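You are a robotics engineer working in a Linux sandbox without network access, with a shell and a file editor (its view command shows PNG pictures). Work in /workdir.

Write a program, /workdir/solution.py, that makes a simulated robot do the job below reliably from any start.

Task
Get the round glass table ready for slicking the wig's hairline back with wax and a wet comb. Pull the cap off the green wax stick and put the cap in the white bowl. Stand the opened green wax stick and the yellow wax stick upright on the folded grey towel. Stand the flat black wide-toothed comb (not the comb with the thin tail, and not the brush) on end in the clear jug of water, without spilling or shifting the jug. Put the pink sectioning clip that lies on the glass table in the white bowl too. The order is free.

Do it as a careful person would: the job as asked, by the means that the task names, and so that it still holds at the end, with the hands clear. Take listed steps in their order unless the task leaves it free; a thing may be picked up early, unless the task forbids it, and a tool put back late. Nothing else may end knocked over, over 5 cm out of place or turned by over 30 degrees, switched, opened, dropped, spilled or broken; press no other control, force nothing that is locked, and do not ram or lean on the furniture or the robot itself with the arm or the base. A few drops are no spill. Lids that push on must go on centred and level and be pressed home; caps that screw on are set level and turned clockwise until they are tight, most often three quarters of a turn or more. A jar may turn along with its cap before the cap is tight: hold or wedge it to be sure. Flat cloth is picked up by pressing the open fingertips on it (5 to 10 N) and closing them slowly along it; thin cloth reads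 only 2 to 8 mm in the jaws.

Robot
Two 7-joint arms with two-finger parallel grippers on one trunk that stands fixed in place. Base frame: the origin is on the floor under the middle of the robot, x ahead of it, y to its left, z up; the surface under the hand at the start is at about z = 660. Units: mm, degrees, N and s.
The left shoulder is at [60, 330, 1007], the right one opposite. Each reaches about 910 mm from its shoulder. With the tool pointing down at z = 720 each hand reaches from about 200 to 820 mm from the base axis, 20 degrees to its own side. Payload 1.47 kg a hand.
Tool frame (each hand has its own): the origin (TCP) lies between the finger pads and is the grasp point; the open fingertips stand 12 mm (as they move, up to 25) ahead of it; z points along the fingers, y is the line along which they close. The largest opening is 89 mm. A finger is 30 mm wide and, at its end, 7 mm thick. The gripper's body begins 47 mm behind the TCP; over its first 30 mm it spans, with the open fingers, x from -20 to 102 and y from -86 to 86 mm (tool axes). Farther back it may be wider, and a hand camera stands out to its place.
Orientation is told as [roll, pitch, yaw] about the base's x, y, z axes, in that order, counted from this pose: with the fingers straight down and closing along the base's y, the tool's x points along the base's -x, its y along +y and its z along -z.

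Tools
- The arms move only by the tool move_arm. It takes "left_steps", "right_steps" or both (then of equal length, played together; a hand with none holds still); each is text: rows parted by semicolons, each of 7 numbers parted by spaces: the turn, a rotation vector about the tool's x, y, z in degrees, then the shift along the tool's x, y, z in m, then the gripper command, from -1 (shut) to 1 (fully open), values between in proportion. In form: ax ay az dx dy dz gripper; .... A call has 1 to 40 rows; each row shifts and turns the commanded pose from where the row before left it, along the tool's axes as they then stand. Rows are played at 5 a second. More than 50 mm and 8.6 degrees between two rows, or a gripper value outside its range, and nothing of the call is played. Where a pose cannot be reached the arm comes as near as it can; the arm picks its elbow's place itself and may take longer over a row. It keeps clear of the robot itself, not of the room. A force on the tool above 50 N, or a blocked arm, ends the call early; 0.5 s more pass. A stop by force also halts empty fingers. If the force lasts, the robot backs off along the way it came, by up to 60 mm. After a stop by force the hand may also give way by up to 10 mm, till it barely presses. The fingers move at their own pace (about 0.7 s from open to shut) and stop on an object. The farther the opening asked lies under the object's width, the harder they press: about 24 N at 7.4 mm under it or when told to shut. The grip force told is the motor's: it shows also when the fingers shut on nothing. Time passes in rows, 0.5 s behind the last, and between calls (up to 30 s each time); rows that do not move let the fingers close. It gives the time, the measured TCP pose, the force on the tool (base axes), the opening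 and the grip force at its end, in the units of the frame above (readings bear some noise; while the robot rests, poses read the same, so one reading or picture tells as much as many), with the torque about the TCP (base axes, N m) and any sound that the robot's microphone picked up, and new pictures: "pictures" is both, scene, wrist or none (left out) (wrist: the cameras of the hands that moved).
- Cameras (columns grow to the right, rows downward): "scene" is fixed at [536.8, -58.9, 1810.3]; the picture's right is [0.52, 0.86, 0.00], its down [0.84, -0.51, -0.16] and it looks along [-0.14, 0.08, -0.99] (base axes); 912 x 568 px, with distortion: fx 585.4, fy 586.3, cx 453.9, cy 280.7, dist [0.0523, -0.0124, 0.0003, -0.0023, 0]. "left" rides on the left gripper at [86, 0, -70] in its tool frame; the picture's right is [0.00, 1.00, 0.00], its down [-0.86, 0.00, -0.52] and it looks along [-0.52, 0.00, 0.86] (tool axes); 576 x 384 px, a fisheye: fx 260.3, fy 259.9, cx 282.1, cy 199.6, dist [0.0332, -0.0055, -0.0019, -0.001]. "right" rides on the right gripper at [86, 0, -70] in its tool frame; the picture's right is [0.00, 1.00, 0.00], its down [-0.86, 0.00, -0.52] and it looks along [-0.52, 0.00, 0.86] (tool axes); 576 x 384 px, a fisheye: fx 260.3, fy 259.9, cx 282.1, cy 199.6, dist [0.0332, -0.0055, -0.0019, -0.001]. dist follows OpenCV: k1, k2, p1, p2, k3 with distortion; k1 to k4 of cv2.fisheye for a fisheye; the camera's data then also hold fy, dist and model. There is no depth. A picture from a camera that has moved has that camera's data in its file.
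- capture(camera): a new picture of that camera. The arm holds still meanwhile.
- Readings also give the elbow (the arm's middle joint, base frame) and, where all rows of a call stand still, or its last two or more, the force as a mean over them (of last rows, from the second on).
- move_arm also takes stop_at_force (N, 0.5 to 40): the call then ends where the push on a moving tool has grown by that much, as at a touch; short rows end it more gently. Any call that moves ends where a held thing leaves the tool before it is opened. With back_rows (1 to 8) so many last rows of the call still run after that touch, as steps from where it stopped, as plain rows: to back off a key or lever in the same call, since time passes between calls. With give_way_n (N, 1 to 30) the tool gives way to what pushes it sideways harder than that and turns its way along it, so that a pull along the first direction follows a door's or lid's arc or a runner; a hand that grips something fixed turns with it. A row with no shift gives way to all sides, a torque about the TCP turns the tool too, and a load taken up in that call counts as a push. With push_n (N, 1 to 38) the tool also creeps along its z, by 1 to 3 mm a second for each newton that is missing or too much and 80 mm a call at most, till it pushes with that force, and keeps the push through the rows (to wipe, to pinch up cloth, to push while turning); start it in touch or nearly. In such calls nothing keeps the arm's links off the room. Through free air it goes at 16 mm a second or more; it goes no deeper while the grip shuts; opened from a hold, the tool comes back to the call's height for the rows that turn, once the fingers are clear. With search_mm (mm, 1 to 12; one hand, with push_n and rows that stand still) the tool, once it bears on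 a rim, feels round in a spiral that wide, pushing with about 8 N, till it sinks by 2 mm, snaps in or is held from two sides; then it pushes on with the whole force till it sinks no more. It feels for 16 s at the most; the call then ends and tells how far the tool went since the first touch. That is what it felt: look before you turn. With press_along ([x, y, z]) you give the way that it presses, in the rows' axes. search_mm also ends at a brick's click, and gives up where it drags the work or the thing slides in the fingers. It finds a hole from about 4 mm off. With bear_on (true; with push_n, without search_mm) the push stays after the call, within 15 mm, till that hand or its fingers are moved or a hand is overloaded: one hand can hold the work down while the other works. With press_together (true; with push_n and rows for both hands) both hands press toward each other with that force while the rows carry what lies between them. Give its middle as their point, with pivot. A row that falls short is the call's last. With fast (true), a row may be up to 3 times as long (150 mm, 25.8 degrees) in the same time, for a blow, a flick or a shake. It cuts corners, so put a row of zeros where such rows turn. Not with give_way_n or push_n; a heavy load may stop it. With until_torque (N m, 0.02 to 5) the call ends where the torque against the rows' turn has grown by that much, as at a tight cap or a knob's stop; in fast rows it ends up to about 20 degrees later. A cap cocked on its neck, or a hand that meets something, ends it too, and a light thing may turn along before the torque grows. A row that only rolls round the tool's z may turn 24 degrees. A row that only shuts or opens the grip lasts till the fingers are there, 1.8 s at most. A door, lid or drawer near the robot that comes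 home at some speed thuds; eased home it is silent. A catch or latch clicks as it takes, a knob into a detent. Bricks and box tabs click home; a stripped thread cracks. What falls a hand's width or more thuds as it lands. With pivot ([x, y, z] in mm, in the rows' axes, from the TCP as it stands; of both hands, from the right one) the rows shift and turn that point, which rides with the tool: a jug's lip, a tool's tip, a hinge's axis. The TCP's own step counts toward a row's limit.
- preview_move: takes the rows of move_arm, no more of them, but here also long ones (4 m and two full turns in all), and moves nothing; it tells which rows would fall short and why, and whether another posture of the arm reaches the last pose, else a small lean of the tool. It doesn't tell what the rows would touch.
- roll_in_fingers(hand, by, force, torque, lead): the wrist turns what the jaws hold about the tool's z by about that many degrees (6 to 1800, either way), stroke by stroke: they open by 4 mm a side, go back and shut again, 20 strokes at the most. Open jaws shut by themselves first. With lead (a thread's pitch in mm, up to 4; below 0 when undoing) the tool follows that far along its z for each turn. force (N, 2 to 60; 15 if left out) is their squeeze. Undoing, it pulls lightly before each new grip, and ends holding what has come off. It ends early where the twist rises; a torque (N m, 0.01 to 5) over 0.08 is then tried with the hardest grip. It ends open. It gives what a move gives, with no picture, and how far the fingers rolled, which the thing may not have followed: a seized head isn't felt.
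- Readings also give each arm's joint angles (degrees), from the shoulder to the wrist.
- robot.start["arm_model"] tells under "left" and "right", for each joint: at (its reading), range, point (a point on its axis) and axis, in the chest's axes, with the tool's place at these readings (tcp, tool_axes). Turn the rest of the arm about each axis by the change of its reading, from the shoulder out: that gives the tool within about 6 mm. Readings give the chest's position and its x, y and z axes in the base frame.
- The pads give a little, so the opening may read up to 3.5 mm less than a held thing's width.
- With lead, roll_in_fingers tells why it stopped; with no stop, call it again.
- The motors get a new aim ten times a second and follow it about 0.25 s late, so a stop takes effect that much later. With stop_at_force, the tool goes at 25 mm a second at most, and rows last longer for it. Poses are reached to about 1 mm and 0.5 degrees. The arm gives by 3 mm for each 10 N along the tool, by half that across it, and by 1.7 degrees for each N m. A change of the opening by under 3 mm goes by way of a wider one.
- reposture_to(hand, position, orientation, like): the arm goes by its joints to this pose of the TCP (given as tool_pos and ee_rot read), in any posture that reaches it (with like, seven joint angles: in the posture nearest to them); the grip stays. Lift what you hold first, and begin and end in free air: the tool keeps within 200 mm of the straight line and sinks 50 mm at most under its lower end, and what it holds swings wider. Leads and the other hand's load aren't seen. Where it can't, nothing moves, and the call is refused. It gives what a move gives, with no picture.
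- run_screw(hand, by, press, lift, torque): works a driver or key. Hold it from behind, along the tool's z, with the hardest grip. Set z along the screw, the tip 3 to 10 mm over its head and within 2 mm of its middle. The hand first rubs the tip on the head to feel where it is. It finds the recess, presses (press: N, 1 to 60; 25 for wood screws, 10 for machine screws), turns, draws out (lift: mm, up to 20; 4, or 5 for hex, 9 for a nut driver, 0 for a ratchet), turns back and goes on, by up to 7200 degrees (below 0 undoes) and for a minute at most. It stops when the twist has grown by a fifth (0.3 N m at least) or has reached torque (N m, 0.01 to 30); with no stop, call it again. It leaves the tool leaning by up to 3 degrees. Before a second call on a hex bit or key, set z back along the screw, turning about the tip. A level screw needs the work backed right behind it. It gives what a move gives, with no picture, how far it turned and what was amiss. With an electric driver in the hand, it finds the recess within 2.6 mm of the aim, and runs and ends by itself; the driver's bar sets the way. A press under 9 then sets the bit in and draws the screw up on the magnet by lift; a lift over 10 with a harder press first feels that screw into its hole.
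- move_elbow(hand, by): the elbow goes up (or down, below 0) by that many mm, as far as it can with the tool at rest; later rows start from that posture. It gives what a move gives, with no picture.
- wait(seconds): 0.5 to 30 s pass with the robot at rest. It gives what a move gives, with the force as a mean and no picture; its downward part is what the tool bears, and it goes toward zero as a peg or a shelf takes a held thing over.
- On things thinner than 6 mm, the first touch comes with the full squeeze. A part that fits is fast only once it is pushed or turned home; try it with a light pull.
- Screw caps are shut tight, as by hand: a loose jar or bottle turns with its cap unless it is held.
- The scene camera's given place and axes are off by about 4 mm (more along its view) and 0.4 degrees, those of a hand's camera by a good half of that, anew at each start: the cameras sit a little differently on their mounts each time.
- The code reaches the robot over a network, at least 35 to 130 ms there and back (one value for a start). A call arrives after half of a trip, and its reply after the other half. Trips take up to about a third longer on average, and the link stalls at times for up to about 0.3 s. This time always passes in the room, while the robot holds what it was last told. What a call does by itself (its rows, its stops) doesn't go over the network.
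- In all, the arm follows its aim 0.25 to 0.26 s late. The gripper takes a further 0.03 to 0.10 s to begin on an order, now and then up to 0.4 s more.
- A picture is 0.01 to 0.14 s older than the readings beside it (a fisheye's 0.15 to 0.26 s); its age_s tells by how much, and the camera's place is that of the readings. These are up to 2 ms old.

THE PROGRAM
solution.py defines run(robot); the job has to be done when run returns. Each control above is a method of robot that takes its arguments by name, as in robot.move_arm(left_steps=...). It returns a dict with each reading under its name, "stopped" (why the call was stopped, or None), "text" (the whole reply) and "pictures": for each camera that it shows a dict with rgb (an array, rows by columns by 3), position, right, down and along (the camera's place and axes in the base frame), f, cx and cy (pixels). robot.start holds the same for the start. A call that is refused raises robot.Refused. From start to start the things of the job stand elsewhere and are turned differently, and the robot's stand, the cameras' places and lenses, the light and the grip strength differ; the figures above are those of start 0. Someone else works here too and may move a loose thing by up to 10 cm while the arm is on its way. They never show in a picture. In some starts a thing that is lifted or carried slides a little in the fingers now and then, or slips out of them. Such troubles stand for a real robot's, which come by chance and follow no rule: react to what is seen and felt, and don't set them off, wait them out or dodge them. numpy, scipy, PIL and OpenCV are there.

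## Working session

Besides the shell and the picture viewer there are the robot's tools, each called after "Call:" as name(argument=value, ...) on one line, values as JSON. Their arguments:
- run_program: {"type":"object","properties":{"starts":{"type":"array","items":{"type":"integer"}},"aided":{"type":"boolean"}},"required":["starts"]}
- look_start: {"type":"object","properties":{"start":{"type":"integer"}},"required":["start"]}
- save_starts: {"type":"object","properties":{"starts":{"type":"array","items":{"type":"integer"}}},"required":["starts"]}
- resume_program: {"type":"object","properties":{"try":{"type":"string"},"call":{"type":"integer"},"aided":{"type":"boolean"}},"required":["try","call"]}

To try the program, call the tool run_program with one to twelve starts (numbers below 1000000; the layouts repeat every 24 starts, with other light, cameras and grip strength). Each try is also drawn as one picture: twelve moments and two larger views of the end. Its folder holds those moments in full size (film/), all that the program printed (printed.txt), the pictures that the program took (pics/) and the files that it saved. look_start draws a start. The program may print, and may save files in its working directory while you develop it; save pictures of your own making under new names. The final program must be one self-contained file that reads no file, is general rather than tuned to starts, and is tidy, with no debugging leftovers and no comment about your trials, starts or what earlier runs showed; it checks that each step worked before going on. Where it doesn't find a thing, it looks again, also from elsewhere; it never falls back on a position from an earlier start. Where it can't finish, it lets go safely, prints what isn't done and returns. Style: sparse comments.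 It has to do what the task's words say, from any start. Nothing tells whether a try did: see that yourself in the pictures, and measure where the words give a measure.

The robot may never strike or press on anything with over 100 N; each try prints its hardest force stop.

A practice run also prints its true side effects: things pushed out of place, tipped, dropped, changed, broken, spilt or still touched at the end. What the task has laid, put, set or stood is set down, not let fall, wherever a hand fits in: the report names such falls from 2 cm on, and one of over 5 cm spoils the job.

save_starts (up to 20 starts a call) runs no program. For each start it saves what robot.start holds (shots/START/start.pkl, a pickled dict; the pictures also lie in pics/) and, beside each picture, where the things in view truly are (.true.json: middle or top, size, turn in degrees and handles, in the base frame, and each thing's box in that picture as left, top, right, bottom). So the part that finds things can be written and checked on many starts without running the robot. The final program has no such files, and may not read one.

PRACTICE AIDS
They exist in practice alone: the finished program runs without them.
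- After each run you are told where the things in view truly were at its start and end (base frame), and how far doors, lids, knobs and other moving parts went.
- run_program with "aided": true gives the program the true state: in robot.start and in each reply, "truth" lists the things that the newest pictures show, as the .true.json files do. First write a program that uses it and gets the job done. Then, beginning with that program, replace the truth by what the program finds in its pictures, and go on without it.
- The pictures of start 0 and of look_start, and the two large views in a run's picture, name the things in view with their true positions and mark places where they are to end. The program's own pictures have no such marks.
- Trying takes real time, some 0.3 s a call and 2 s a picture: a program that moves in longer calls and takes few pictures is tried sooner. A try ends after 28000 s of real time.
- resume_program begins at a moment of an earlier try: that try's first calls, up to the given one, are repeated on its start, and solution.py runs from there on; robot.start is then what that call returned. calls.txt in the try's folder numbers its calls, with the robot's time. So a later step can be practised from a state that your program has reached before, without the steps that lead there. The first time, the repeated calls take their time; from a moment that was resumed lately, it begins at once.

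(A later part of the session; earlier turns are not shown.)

View /workdir/out/lay0.png

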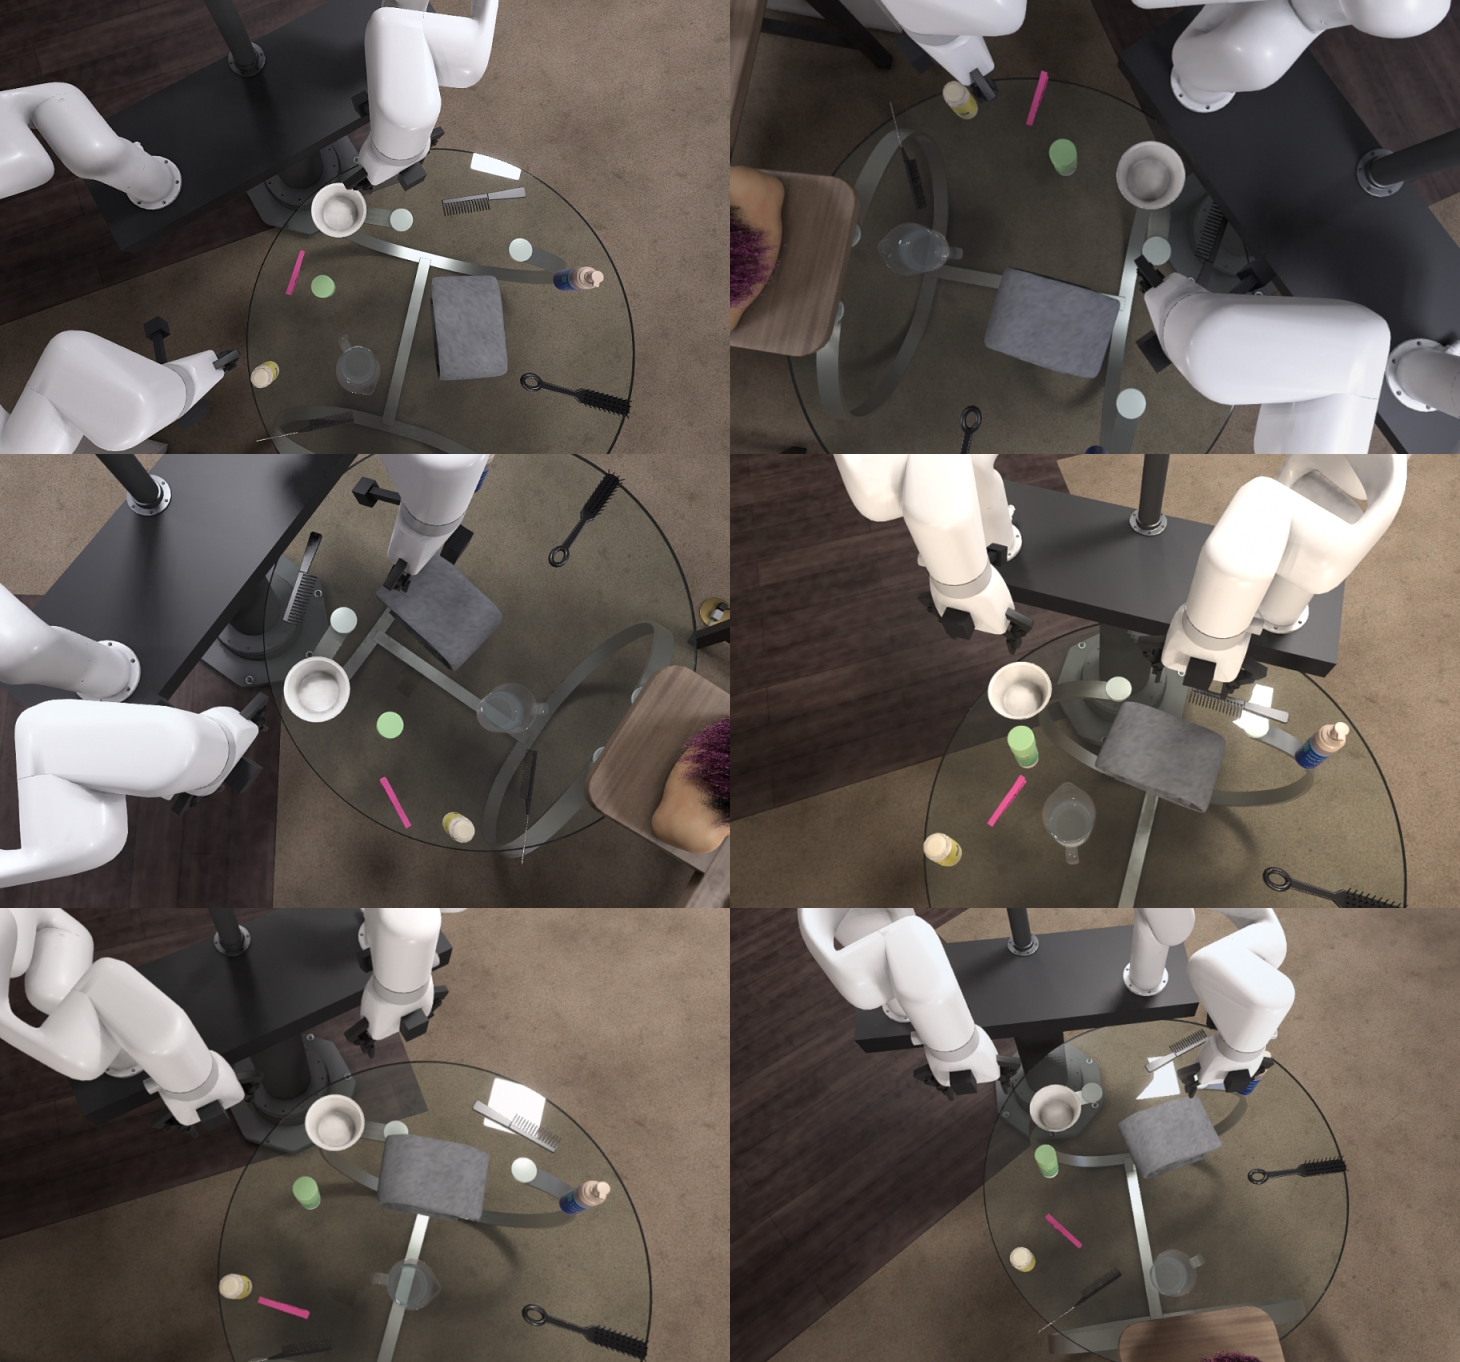

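View /workdir/out/lay1.png

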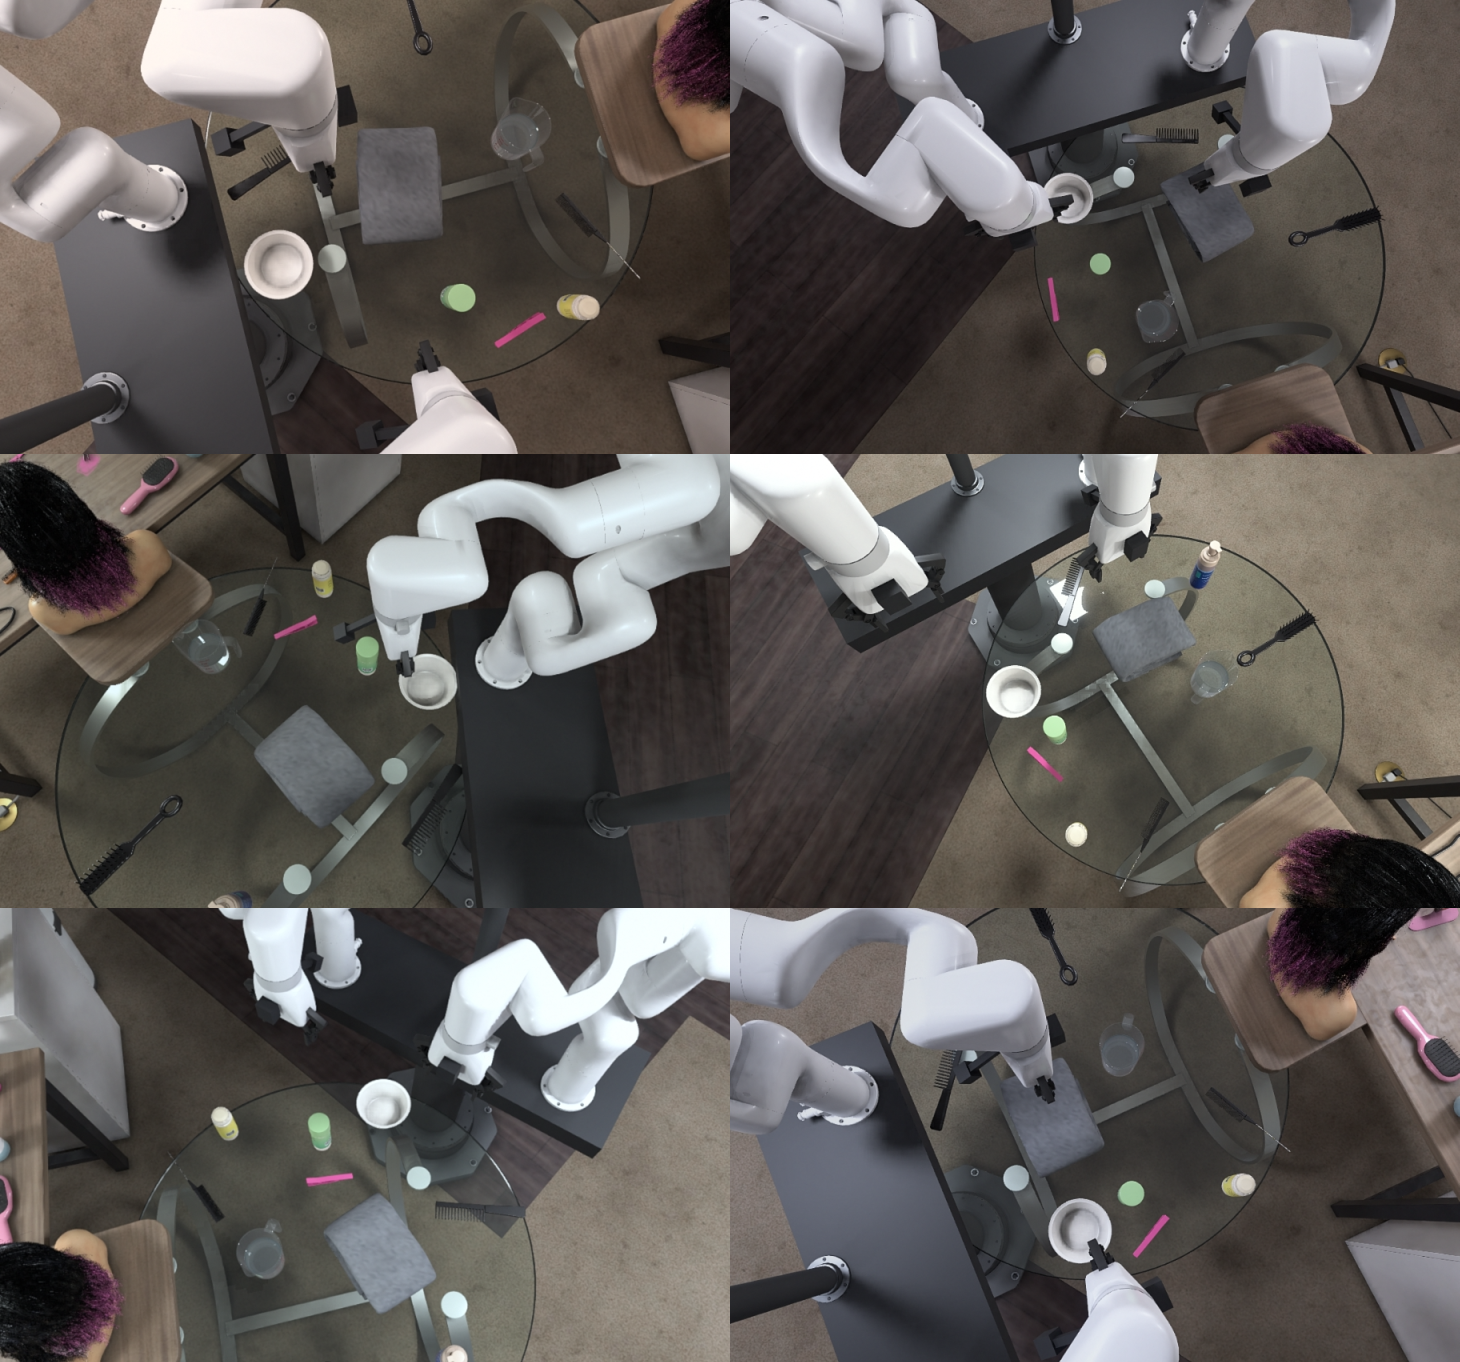

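View /workdir/out/lay2.png

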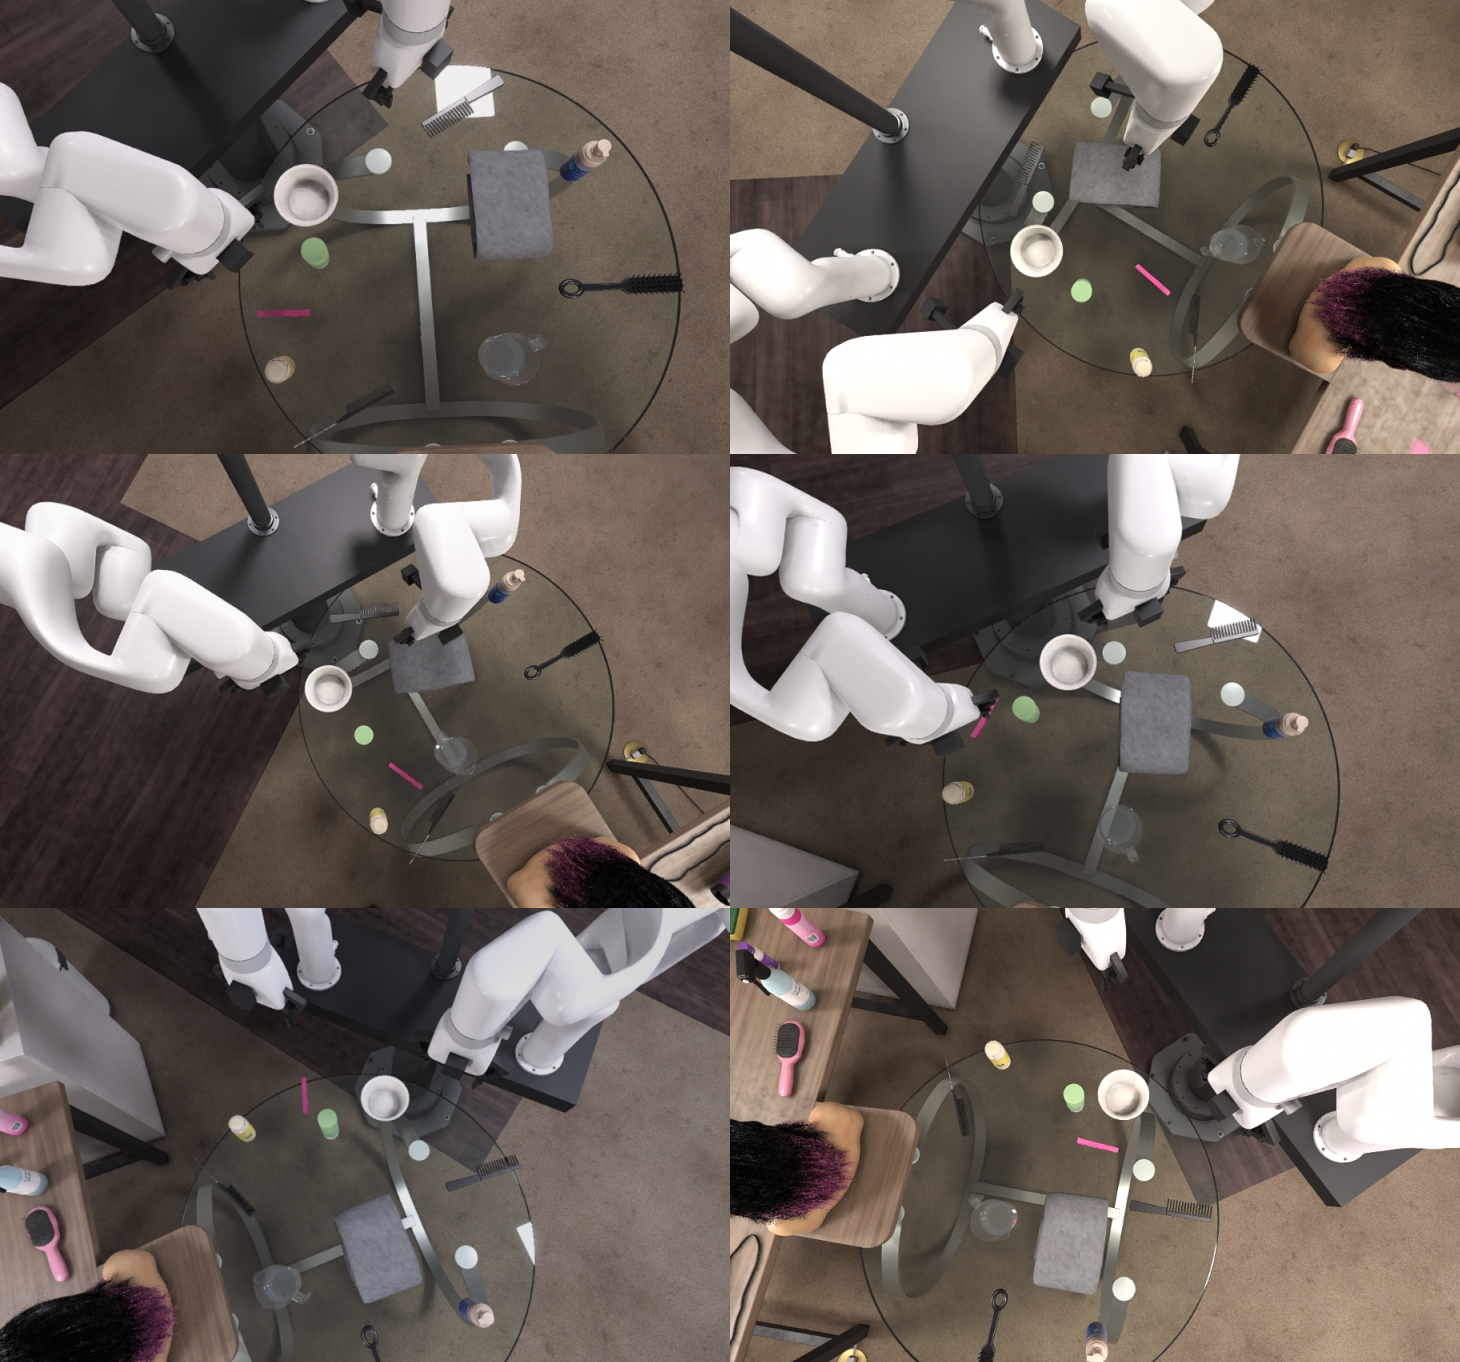

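View /workdir/out/lay3.png

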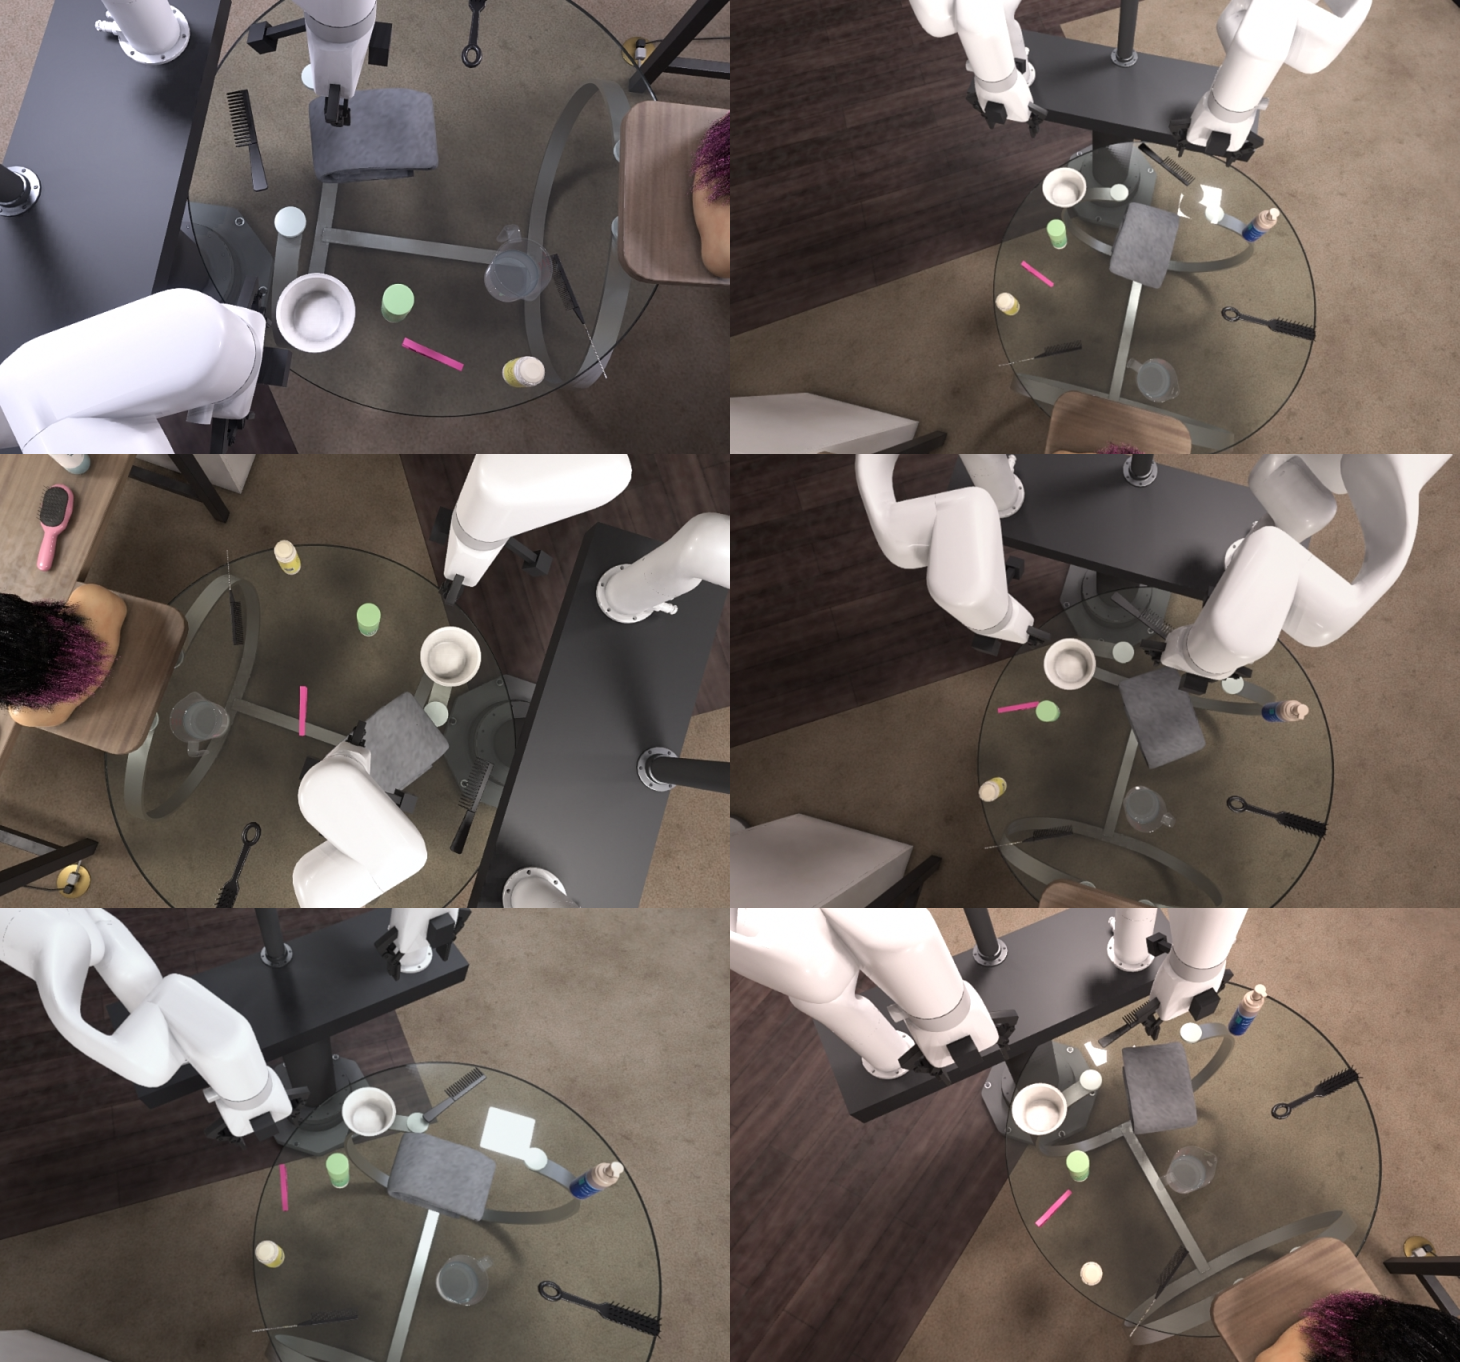

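```bash
cd /workdir; cat > dev/am.py <<'E'
import pickle,numpy as np
from scipy.spatial.transform import Rotation as Rot
np.set_printoptions(precision=3,suppress=True,linewidth=150)
for i in (0,8,5):
  s=pickle.load(open(f'shots/{i}/start.pkl','rb'))
  print(s['chest position'],s['chest axes'],s['left_joint angles'],s['right_joint angles'],s['right_ee_rot'])
  for h in ('left','right'):
    m=s['arm_model'][h]
    P=np.array(m['point']+[m['tcp']]);A=np.array(m['axis']);T=np.array(m['tool_axes']).T
    for j in range(7):
        R=Rot.from_rotvec(A[j]/np.linalg.norm(A[j])*np.radians(-m['at'][j])).as_matrix()
        P[j+1:]=(P[j+1:]-P[j])@R.T+P[j];A[j+1:]=A[j+1:]@R.T;T=R@T
    if i==0: print(h);print(P);print(A);print(T)
    else: print(P[-1],T.ravel())
E
python3 dev/am.py
cat > solution.py <<'E'
import numpy as np, pickle, time
from scipy.spatial.transform import Rotation as Rot
R0=np.diag([-1.,1,-1])
def pose(r,h): return np.array(r[h+'_tool_pos'],float), Rot.from_euler('xyz',r[h+'_ee_rot'],degrees=True).as_matrix()@R0
def tool(az,tilt,flip=False):
    R=Rot.from_euler('ZY',[az,-tilt],degrees=True).as_matrix()@R0
    return R@np.diag([-1.,-1,1]) if flip else R
def rows(p,R,p1,R1,g,step=40,turn=8):
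    w=Rot.from_matrix(R.T@R1).as_rotvec()
    n=int(max(1,np.ceil(np.linalg.norm(p1-p)/step),np.ceil(np.degrees(np.linalg.norm(w))/turn)))
    out=[]
    for i in range(n):
        Ri=R@Rot.from_rotvec(w*i/n).as_matrix()
        out.append(' '.join('%.5f'%v for v in [*np.degrees(w/n),*(Ri.T@(p1-p)/n/1000),g]))
    return out
def run(robot):
    st={'r':robot.start}
    T={t['name']:t for t in robot.start['truth']} if isinstance(robot.start['truth'],list) else robot.start['truth']
    print(type(robot.start['truth']), list(T))
    def go(h,p1,R1,g=1,pics='none',**k):
        p,R=pose(st['r'],h); rs=rows(p,R,np.array(p1,float),R1,g)
        pv=robot.preview_move(**{h+'_steps':';'.join(rs)})
        print('PREVIEW',{k:v for k,v in pv.items()})
        r=robot.move_arm(**{h+'_steps':';'.join(rs)},pictures=pics,**k); st['r']=r
        print(h,p1,'->',r[h+'_tool_pos'],r[h+'_ee_rot'],r[h+'_joint angles'],r['stopped'],r['time'])
        return r
    c=lambda n:np.array(T[n]['centre'])
    r=go('left',[450,334,900],tool(0,0)); print(r['text']); print(r.keys())
    r=robot.capture(camera='left'); print(r['text'], r.keys())
    go('left',[470,334,760],tool(0,0)); robot.capture(camera='left')
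    go('left',[600,132,900],tool(0,0)); robot.capture(camera='left')
    go('left',[326,30,830],tool(0,0)); robot.capture(camera='left')
    go('left',[400,330,950],tool(0,0))
    go('right',[600,-135,900],tool(0,0)); robot.capture(camera='right')
    go('right',[397,-170,850],tool(0,0)); robot.capture(camera='right')
    go('right',[480,-322,830],tool(0,30)); robot.capture(camera='right')
    go('right',[480,-322,950],tool(0,30))
    go('right',[500,-100,950],tool(90,80)); robot.capture(camera='right'); robot.capture(camera='scene')
    go('left',[500,100,950],tool(-90,80)); robot.capture(camera='left'); robot.capture(camera='right'); robot.capture(camera='scene')
    r=go('left',[1100,100,950],tool(-90,80)); print(r['text'])
E
```

```text
[-0.1, 0.1, 1006.8] [[1.0, -0.0002, 0.0], [0.0002, 1.0, 0.0], [0.0, 0.0, 1.0]] [48.6, -16.2, -10.5, 117.9, -3.0, 78.1, -140.9] [98.0, -55.1, -71.1, 113.7, -50.9, 90.7, -142.1] [0.0, 0.0, 0.0]
left
[[ 60.    330.      0.   ]
 [ 60.    330.      0.   ]
 [ 60.029 329.966 292.997]
 [112.527 329.991 293.018]
 [ 35.061 330.014 635.529]
 [ 35.061 330.014 635.529]
 [-40.941 330.038 732.524]
 [-40.915 330.065 882.324]]
[[ 0.  0. -1.]
 [ 0.  1.  0.]
 [-0. -0. -1.]
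 [ 0.  1. -0.]
 [-0.  0. -1.]
 [ 0.  1. -0.]
 [-0. -0. -1.]]
[[-1. -0.  0.]
 [ 0. -1.  0.]
 [ 0.  0.  1.]]
right
[[  60.    -330.       0.   ]
 [  60.    -330.       0.   ]
 [  60.048 -329.98   292.965]
 [ 112.582 -330.023  292.968]
 [  35.075 -330.008  635.423]
 [  35.075 -330.008  635.423]
 [ -40.954 -330.044  732.425]
 [ -40.976 -330.059  882.225]]
[[ 0.  0.  1.]
 [-0.  1.  0.]
 [ 0. -0.  1.]
 [-0.  1.  0.]
 [-0. -0.  1.]
 [-0.  1.  0.]
 [-0. -0.  1.]]
[[-1.  0. -0.]
 [-0. -1. -0.]
 [-0. -0.  1.]]
[0.0, 0.0, 1007.1] [[1.0, 0.0, 0.0], [0.0, 1.0, 0.0], [0.0, 0.0, 1.0]] [3.9, -41.0, 4.1, 150.8, 3.8, 75.6, 0.7] [3.9, -41.0, 4.1, 150.8, 3.8, 75.6, 0.7] [-0.8, -5.5, -174.8]
[-41.018 329.92  882.265] [-1.  0.  0. -0. -1. -0.  0. -0.  1.]
[ -40.907 -330.036  882.269] [-1.  0. -0. -0. -1. -0.  0. -0.  1.]
[0.0, 0.1, 1006.9] [[1.0, 0.0004, 0.0], [-0.0004, 1.0, 0.0], [0.0, 0.0, 1.0]] [-101.7, -24.7, 87.6, 108.8, 25.8, 73.9, 158.0] [7.1, 6.9, 22.5, 95.5, -2.7, 78.2, -150.0] [0.0, 0.0, 0.0]
[-41.177 329.871 882.26 ] [-1.  0. -0. -0. -1. -0. -0. -0.  1.]
[ -41.044 -329.908  882.28 ] [-1.  0.  0. -0. -1.  0.  0.  0.  1.]
```

Call:
run_program(starts=[0], aided=true)

```text
start 0: the program ran to its end; ended at 28 s after 36 calls; force stops 0; side effects: none; picture: runs/003_start0/film.png
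truly, at the start (base frame, mm): green hair wax stick middle [467.0, -113.0, 718.0], turned 45.0 degrees; tint bowl middle [326.0, 6.0, 689.0], turned -144.0 degrees; folded hand towel middle [715.0, 132.0, 687.0], turned 153.0 degrees; yellow hair wax stick middle [565.0, -322.0, 718.0], turned 23.0 degrees; wide-tooth comb middle [483.0, 334.0, 663.0], turned -112.0 degrees; water jug middle [647.0, -135.0, 717.0], turned 179.0 degrees; sectioning clip middle [397.0, -158.0, 665.0], turned 133.0 degrees; yellow stick wax middle [565.0, -322.0, 760.0], slid to 8.0 (shut 0.0, open 8.0); wax stick cap middle [467.0, -113.0, 766.0], turned 45.0 degrees; yellow wax stick twist base middle [565.0, -322.0, 666.0], turned to 540.0 degrees (shut 0.0, open 540.0); pink clip jaw middle [397.0, -158.0, 672.0], turned to -0.0 degrees (shut 0.0, open 28.0); green wax stick twist base middle [467.0, -113.0, 666.0], turned to -0.0 degrees (shut 0.0, open 540.0); tail comb middle [714.0, -311.0, 662.0], turned 70.0 degrees
truly, at the end (base frame, mm): green hair wax stick middle [467.0, -113.0, 718.0], turned 45.0 degrees; tint bowl middle [326.0, 6.0, 689.0], turned -144.0 degrees; folded hand towel middle [715.0, 132.0, 687.0], turned 153.0 degrees; yellow hair wax stick middle [565.0, -322.0, 718.0], turned 23.0 degrees; wide-tooth comb middle [483.0, 334.0, 663.0], turned -112.0 degrees; water jug middle [647.0, -135.0, 717.0], turned 179.0 degrees; sectioning clip middle [397.0, -158.0, 665.0], turned 133.0 degrees; wax stick cap middle [467.0, -113.0, 766.0], turned 45.0 degrees; yellow stick wax middle [565.0, -322.0, 760.0], slid to 8.0 (shut 0.0, open 8.0); green wax stick twist base middle [467.0, -113.0, 666.0], turned to -0.0 degrees (shut 0.0, open 540.0); pink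 clip jaw middle [397.0, -158.0, 672.0], turned to -0.0 degrees (shut 0.0, open 28.0); yellow wax stick twist base middle [565.0, -322.0, 666.0], turned to 540.0 degrees (shut 0.0, open 540.0); foam mousse pump middle [744.0, 388.0, 821.0], slid to -0.0 (shut 0.0, open 13.0); tail comb middle [714.0, -311.0, 662.0], turned 70.0 degrees; foam mousse bottle middle [743.0, 389.0, 733.0], turned 45.0 degrees
truly, parts that move: yellow stick wax slides from 0 (shut) to 8 (open) mm: 8 at the start, 8 to 8 on the way, 8 at the end; yellow wax stick twist base turns from 0 (shut) to 540 (open) degrees: 540 at the start, 540 to 540 on the way, 540 at the end; pink clip jaw turns from 0 (shut) to 28 (open) degrees: -0 at the start, -0 to -0 on the way, -0 at the end; green wax stick twist base turns from 0 (shut) to 540 (open) degrees: -0 at the start, -0 to -0 on the way, -0 at the end; foam mousse pump slides from 0 (shut) to 13 (open) mm: -0 at the start, -0 to -0 on the way, -0 at the end
 [660.0, 670.0]}, {'name': 'wax stick cap', 'centre': [467.0, -113.0, 766.0], 'size': [49.0, 49.0, 34.0], 'yaw': 45.0, 'tilt': 0, 'foot_top_z': [749.0, 783.0]}, {'name': 'yellow stick wax', 'centre': [565.0, -322.0, 760.0], 'moves': 'slides', 'axis': [0.0, 0.0, 1.0], 'now': 8.0, 'shut_open': [0.0, 8.0]}, {'name': 'green wax stick twist base', 'centre': [467.0, -113.0, 666.0], 'handles': [[467.0, -113.0, 665.0]], 'moves': 'turns', 'axis': [0.0, 0.0, 1.0], 'pivot': [467.0, -113.0, 665.0], 'now': -0.0, 'shut_open': [0.0, 540.0]}, {'name': 'pink clip jaw', 'centre': [397.0, -158.0, 672.0], 'handles': [[431.0, -195.0, 681.0]], 'moves': 'turns', 'axis': [0.73, 0.68, 0.0], 'pivot': [414.0, -176.0, 670.0], 'now': -0.0, 'shut_open': [0.0, 28.0]}, {'name': 'yellow wax stick twist base', 'centre': [565.0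, -322.0, 666.0], 'handles': [[565.0, -322.0, 665.0]], 'moves': 'turns', 'axis': [0.0, 0.0, 1.0], 'pivot': [565.0, -322.0, 665.0], 'now': 540.0, 'shut_open': [0.0, 540.0]}, {'name': 'foam mousse pump', 'centre': [744.0, 388.0, 821.0], 'handles': [[743.0, 389.0, 833.0]], 'moves': 'slides', 'axis': [0.0, 0.0, -1.0], 'now': -0.0, 'shut_open': [0.0, 13.0]}, {'name': 'tail comb', 'centre': [714.0, -311.0, 662.0], 'size': [225.0, 25.0, 4.0], 'yaw': 70.0, 'tilt': 0, 'foot_top_z': [660.0, 665.0]}, {'name': 'foam mousse bottle', 'centre': [743.0, 389.0, 733.0], 'size': [49.0, 49.0, 146.0], 'yaw': 45.0, 'tilt': 0, 'foot_top_z': [660.0, 806.0]}], 'pictures': {}}
left [1100, 100, 950] -> [470.4, 183.4, 951.0] [-24.1, -47.8, -37.8] [91.5, -115.0, -77.5, 145.4, -81.4, 66.9, -175.2] None 27.6
time: 27.6
left_tool_pos: [470.4, 183.4, 951.0]
left_ee_rot: [-24.1, -47.8, -37.8]
left_force: [-0.9, 0.3, -0.2]
left_wrist_torque: [-0.01, -0.01, -0.03]
left_finger_gap: 88.8
left_grasp_force: 0.1
left_joint angles: [91.5, -115.0, -77.5, 145.4, -81.4, 66.9, -175.2]
left_elbow: [117.1, 596.2, 892.2]
left hand out of reach, approached as far as the arm can: row 1 (row 1: joint 2, 7 at its end (1 is at the shoulder); short by 28.0 mm and 2.0 degrees)
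right_tool_pos: [492.1, -192.1, 951.3]
right_ee_rot: [20.0, -57.8, 34.5]
right_force: [0.3, 0.2, 0.1]
right_wrist_torque: [0.0, -0.02, 0.01]
right_finger_gap: 88.8
right_grasp_force: 0.1
right_joint angles: [85.1, -115.7, -85.8, 149.1, -93.3, 54.4, -175.4]
right_elbow: [90.8, -598.3, 880.5]
left joints allow a turn about the tool's z of: [0.0, -360.0]
chest position: [-0.1, 0.1, 1006.8]
chest axes: [[1.0, 0.0, 0.0], [0.0, 1.0, 0.0], [0.0, 0.0, 1.0]]
```

```bash
cd /workdir; R=runs/003_start0; ls $R $R/pics $R/film; cut -c1-420 $R/printed.txt | grep -v "^left_\|^right_\|^chest" | head -60; head -5 $R/calls.txt | cut -c1-300
```

```text
runs/003_start0:
calls.txt
film
film.png
pics
printed.txt
solution.py

runs/003_start0/film:
00_0s.png
01_5s.png
02_5s.png
03_11s.png
04_18s.png
05_18s.png
06_23s.png
07_23s.png
08_24s.png
09_26s.png
10_26s.png
11_28s.png

runs/003_start0/pics:
000_left.json
000_left.png
000_right.json
000_right.png
000_scene.json
000_scene.png
003_left.json
003_left.png
006_left.json
006_left.png
010_left.json
010_left.png
014_left.json
014_left.png
019_right.json
019_right.png
023_right.json
023_right.png
026_right.json
026_right.png
032_right.json
032_right.png
033_scene.json
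033_scene.png
036_left.json
036_left.png
037_right.json
037_right.png
038_scene.json
038_scene.png
<class 'list'> ['green hair wax stick', 'tint bowl', 'folded hand towel', 'yellow hair wax stick', 'wide-tooth comb', 'water jug', 'sectioning clip', 'yellow stick wax', 'wax stick cap', 'yellow wax stick twist base', 'pink clip jaw', 'green wax stick twist base', 'tail comb']
PREVIEW {'stopped': None, 'text': 'every row is in reach', 'every row is in reach': '', 'truth': [{'name': 'green hair wax stick', 'centre': [467.0, -113.0, 718.0], 'size': [46.0, 46.0, 93.0], 'yaw': 45.0, 'tilt': 0, 'foot_top_z': [672.0, 765.0]}, {'name': 'tint bowl', 'centre': [326.0, 6.0, 689.0], 'size': [132.0, 129.0, 57.0], 'yaw': -144.0, 'tilt': 0, 'foot_top_z': [660.0, 717.0]}, {'name': 'folded hand towel', 'c
left [450, 334, 900] -> [448.4, 332.5, 900.0] [0.0, 0.0, 0.0] [35.1, -12.6, -34.7, 139.7, -9.2, 51.1, -173.2] None 3.1
time: 3.1
left joints allow a turn about the tool's z of: [0.0, -350.0]
dict_keys(['stopped', 'text', 'time', 'left_tool_pos', 'left_ee_rot', 'left_force', 'left_wrist_torque', 'left_finger_gap', 'left_grasp_force', 'left_joint angles', 'left_elbow', 'right_tool_pos', 'right_ee_rot', 'right_force', 'right_wrist_torque', 'right_finger_gap', 'right_grasp_force', 'right_joint angles', 'right_elbow', "left joints allow a turn about the tool's z of", 'chest position', 'chest axes', 'truth', '
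taken dict_keys(['stopped', 'text', 'taken', 'truth', 'pictures'])
PREVIEW {'stopped': None, 'text': 'every row is in reach', 'every row is in reach': '', 'truth': [{'name': 'green hair wax stick', 'centre': [467.0, -113.0, 718.0], 'size': [46.0, 46.0, 93.0], 'yaw': 45.0, 'tilt': 0, 'foot_top_z': [672.0, 765.0]}, {'name': 'tint bowl', 'centre': [326.0, 6.0, 689.0], 'size': [132.0, 129.0, 57.0], 'yaw': -144.0, 'tilt': 0, 'foot_top_z': [660.0, 717.0]}, {'name': 'folded hand towel', 'c
left [470, 334, 760] -> [472.0, 332.1, 760.0] [0.0, 0.1, -0.1] [122.3, -23.5, -125.9, 139.0, -37.0, 32.4, -153.6] None 4.9
PREVIEW {'stopped': None, 'text': 'every row is in reach', 'every row is in reach': '', 'truth': [{'name': 'green hair wax stick', 'centre': [467.0, -113.0, 718.0], 'size': [46.0, 46.0, 93.0], 'yaw': 45.0, 'tilt': 0, 'foot_top_z': [672.0, 765.0]}, {'name': 'tint bowl', 'centre': [326.0, 6.0, 689.0], 'size': [132.0, 129.0, 57.0], 'yaw': -144.0, 'tilt': 0, 'foot_top_z': [660.0, 717.0]}, {'name': 'folded hand towel', 'c
left [600, 132, 900] -> [599.6, 136.7, 900.0] [0.0, 0.0, 0.0] [155.9, -35.1, -125.0, 96.2, -31.2, 65.4, -140.5] None 7.9
PREVIEW {'stopped': None, 'text': 'every row is in reach', 'every row is in reach': '', 'truth': [{'name': 'green hair wax stick', 'centre': [467.0, -113.0, 718.0], 'size': [46.0, 46.0, 93.0], 'yaw': 45.0, 'tilt': 0, 'foot_top_z': [672.0, 765.0]}, {'name': 'tint bowl', 'centre': [326.0, 6.0, 689.0], 'size': [132.0, 129.0, 57.0], 'yaw': -144.0, 'tilt': 0, 'foot_top_z': [660.0, 717.0]}, {'name': 'folded hand towel', 'c
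left [326, 30, 830] -> [325.8, 27.9, 830.0] [0.0, 0.0, 0.0] [142.6, -6.8, -94.4, 141.4, -10.9, 38.6, -123.3] None 10.9
PREVIEW {'stopped': None, 'text': 'every row is in reach', 'every row is in reach': '', 'truth': [{'name': 'green hair wax stick', 'centre': [467.0, -113.0, 718.0], 'size': [46.0, 46.0, 93.0], 'yaw': 45.0, 'tilt': 0, 'foot_top_z': [672.0, 765.0]}, {'name': 'tint bowl', 'centre': [326.0, 6.0, 689.0], 'size': [132.0, 129.0, 57.0], 'yaw': -144.0, 'tilt': 0, 'foot_top_z': [660.0, 717.0]}, {'name': 'folded hand towel', 'c
left [400, 330, 950] -> [400.3, 331.3, 949.4] [-0.2, -0.1, 0.0] [71.8, -53.3, -58.0, 140.1, -43.7, 79.1, -141.9] None 13.6
PREVIEW {'stopped': None, 'text': 'every row is in reach', 'every row is in reach': '', 'truth': [{'name': 'green hair wax stick', 'centre': [467.0, -113.0, 718.0], 'size': [46.0, 46.0, 93.0], 'yaw': 45.0, 'tilt': 0, 'foot_top_z': [672.0, 765.0]}, {'name': 'tint bowl', 'centre': [326.0, 6.0, 689.0], 'size': [132.0, 129.0, 57.0], 'yaw': -144.0, 'tilt': 0, 'foot_top_z': [660.0, 717.0]}, {'name': 'folded hand towel', 'c
right [600, -135, 900] -> [600.2, -135.4, 899.7] [-0.1, 0.2, -0.1] [145.1, -56.5, -99.4, 93.2, -56.5, 80.6, -127.3] None 15.7
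PREVIEW {'stopped': None, 'text': 'every row is in reach', 'every row is in reach': '', 'truth': [{'name': 'green hair wax stick', 'centre': [467.0, -113.0, 718.0], 'size': [46.0, 46.0, 93.0], 'yaw': 45.0, 'tilt': 0, 'foot_top_z': [672.0, 765.0]}, {'name': 'tint bowl', 'centre': [326.0, 6.0, 689.0], 'size': [132.0, 129.0, 57.0], 'yaw': -144.0, 'tilt': 0, 'foot_top_z': [660.0, 717.0]}, {'name': 'folded hand towel', 'c
right [397, -170, 850] -> [397.4, -168.8, 849.3] [0.0, -0.2, 0.0] [110.7, -53.6, -80.0, 141.5, -59.1, 67.8, -110.7] None 17.6
PREVIEW {'stopped': None, 'text': 'every row is in reach', 'every row is in reach': '', 'truth': [{'name': 'green hair wax stick', 'centre': [467.0, -113.0, 718.0], 'size': [46.0, 46.0, 93.0], 'yaw': 45.0, 'tilt': 0, 'foot_top_z': [672.0, 765.0]}, {'name': 'tint bowl', 'centre': [326.0, 6.0, 689.0], 'size': [132.0, 129.0, 57.0], 'yaw': -144.0, 'tilt': 0, 'foot_top_z': [660.0, 717.0]}, {'name': 'folded hand towel', 'c
right [480, -322, 830] -> [480.1, -322.7, 829.4] [0.0, -29.8, 0.2] [80.1, -59.7, -87.8, 152.7, -103.5, 48.0, -113.4] None 19.4
PREVIEW {'stopped': None, 'text': 'every row is in reach', 'every row is in reach': '', 'truth': [{'name': 'green hair wax stick', 'centre': [467.0, -113.0, 718.0], 'size': [46.0, 46.0, 93.0], 'yaw': 45.0, 'tilt': 0, 'foot_top_z': [672.0, 765.0]}, {'name': 'tint bowl', 'centre': [326.0, 6.0, 689.0], 'size': [132.0, 129.0, 57.0], 'yaw': -144.0, 'tilt': 0, 'foot_top_z': [660.0, 717.0]}, {'name': 'folded hand towel', 'c
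right [480, -322, 950] -> [479.2, -321.9, 950.4] [0.0, -30.1, 0.2] [71.7, -62.0, -63.0, 149.7, -77.8, 58.2, -126.5] None 20.9
PREVIEW {'stopped': None, 'text': 'right hand would fall short: row 8, 9, 10, 11, 12, 13 (row 8: joint 2, 7 at its end (1 is at the shoulder); short by 7.0 mm and 4.0 degrees; another posture of the arm reaches the last pose)', 'right hand would fall short': 'row 8, 9, 10, 11, 12, 13 (row 8: joint 2, 7 at its end (1 is at the shoulder); short by 7.0 mm and 4.0 degrees; another posture of the arm reaches the last pose
right [500, -100, 950] -> [492.2, -192.4, 951.4] [20.0, -57.9, 34.5] [85.0, -115.1, -85.9, 149.0, -92.9, 53.8, -175.6] None 23.4
PREVIEW {'stopped': None, 'text': 'left hand would fall short: row 10, 11, 12, 13, 14, 15 (row 10: joint 2, 7 at its end (1 is at the shoulder); short by 12.0 mm and 6.0 degrees; another posture of the arm reaches the last pose)', 'left hand would fall short': 'row 10, 11, 12, 13, 14, 15 (row 10: joint 2, 7 at its end (1 is at the shoulder); short by 12.0 mm and 6.0 degrees; another posture of the arm reaches the las
left [500, 100, 950] -> [462.1, 186.4, 951.1] [-24.2, -47.9, -37.8] [89.6, -115.9, -77.8, 147.0, -81.0, 67.5, -175.4] None 26.2
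PREVIEW {'stopped': None, 'text': 'left hand would fall short: row 1, 2, 3, 4, 5, 6, 7, 8, 9, 10, 11, 12, 13, 14, 15, 16, 17 (row 1: joint 2, 7 at its end (1 is at the shoulder); short by 28.0 mm and 2.0 degrees; no clear posture reaches the last pose from here)', 'left hand would fall short': 'row 1, 2, 3, 4, 5, 6, 7, 8, 9, 10, 11, 12, 13, 14, 15, 16, 17 (row 1: joint 2, 7 at its end (1 is at the shoulder); short by
left [1100, 100, 950] -> [470.4, 183.4, 951.0] [-24.1, -47.8, -37.8] [91.5, -115.0, -77.5, 145.4, -81.4, 66.9, -175.2] None 27.6
time: 27.6
left hand out of reach, approached as far as the arm can: row 1 (row 1: joint 2, 7 at its end (1 is at the shoulder); short by 28.0 mm and 2.0 degrees)
left joints allow a turn about the tool's z of: [0.0, -360.0]
1 0.1 s preview_move
2 3.1 s move_arm
3 3.1 s capture
4 3.2 s preview_move
5 4.9 s move_arm
```

View /workdir/runs/003_start0/film.png

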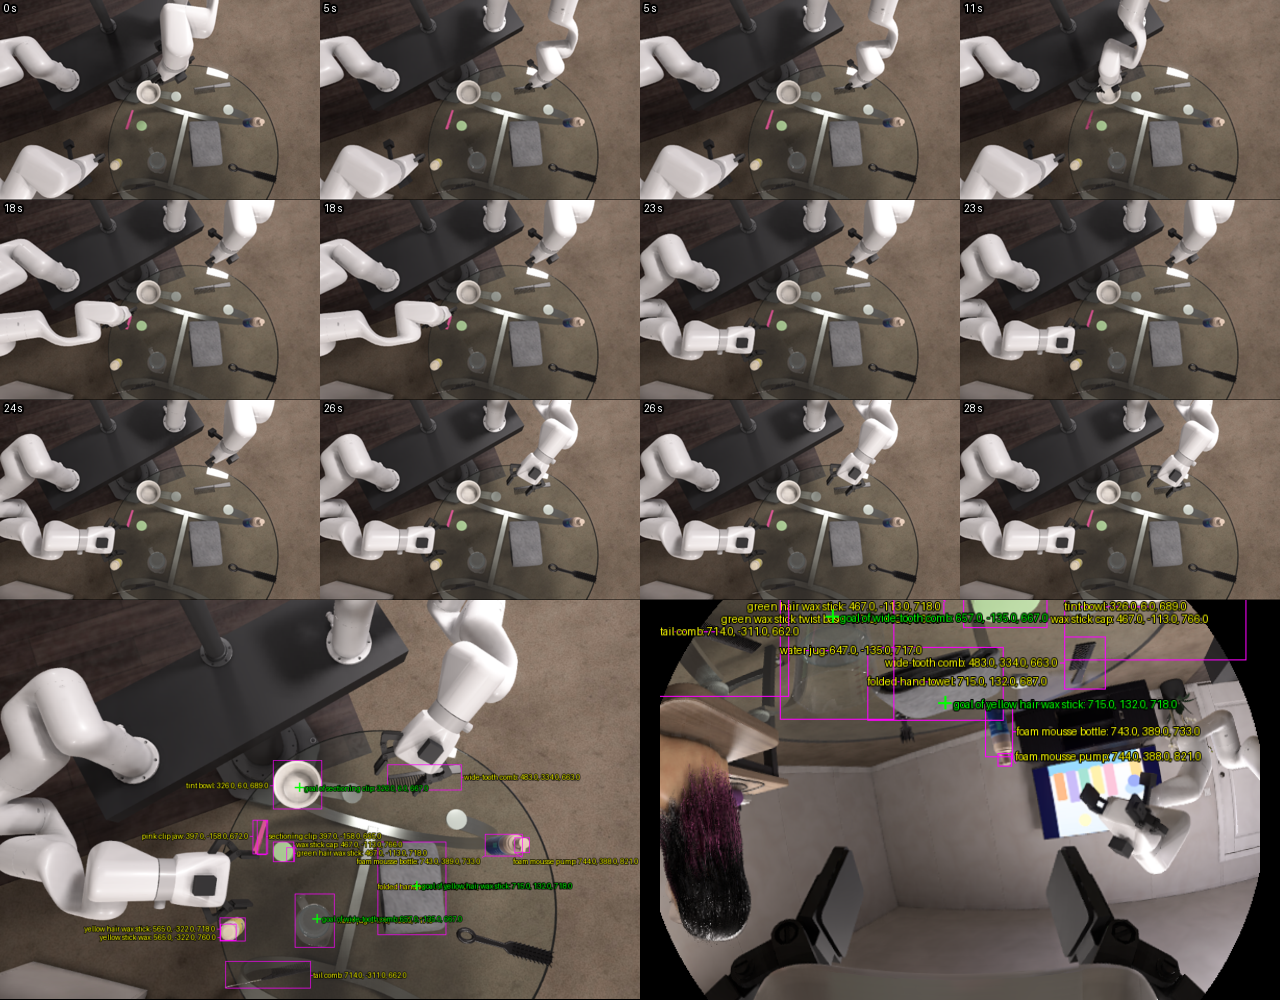

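```bash
cd /workdir; cat > dev/mont.py <<'E'
import sys,cv2,numpy as np
def mont(ims,cols,s=1.0):
    ims=[cv2.resize(i,None,fx=s,fy=s,interpolation=cv2.INTER_AREA if s<1 else cv2.INTER_CUBIC) for i in ims]
    h=max(i.shape[0] for i in ims);w=max(i.shape[1] for i in ims)
    ims=[cv2.copyMakeBorder(i if i.ndim==3 else cv2.cvtColor(i,cv2.COLOR_GRAY2BGR),0,h-i.shape[0],0,w-i.shape[1],cv2.BORDER_CONSTANT) for i in ims]
    while len(ims)%cols: ims.append(np.zeros_like(ims[0]))
    return np.vstack([np.hstack(ims[i:i+cols]) for i in range(0,len(ims),cols)])
if __name__=='__main__':
    out,cols,s=sys.argv[1],int(sys.argv[2]),float(sys.argv[3])
    ims=[]
    for f in sys.argv[4:]:
        im=cv2.imread(f); cv2.putText(im,f.split('/')[-1][:-4],(4,16),0,.55,(0,255,255),1,cv2.LINE_AA); ims.append(im)
    cv2.imwrite(out,mont(ims,cols,s))
E
P=runs/003_start0/pics; python3 dev/mont.py out/a.png 2 1.3 $P/003_left.png $P/006_left.png $P/010_left.png $P/014_left.png $P/019_right.png $P/023_right.png; python3 dev/mont.py out/b.png 2 1.3 $P/026_right.png $P/036_left.png
```

```text
(no output)
```

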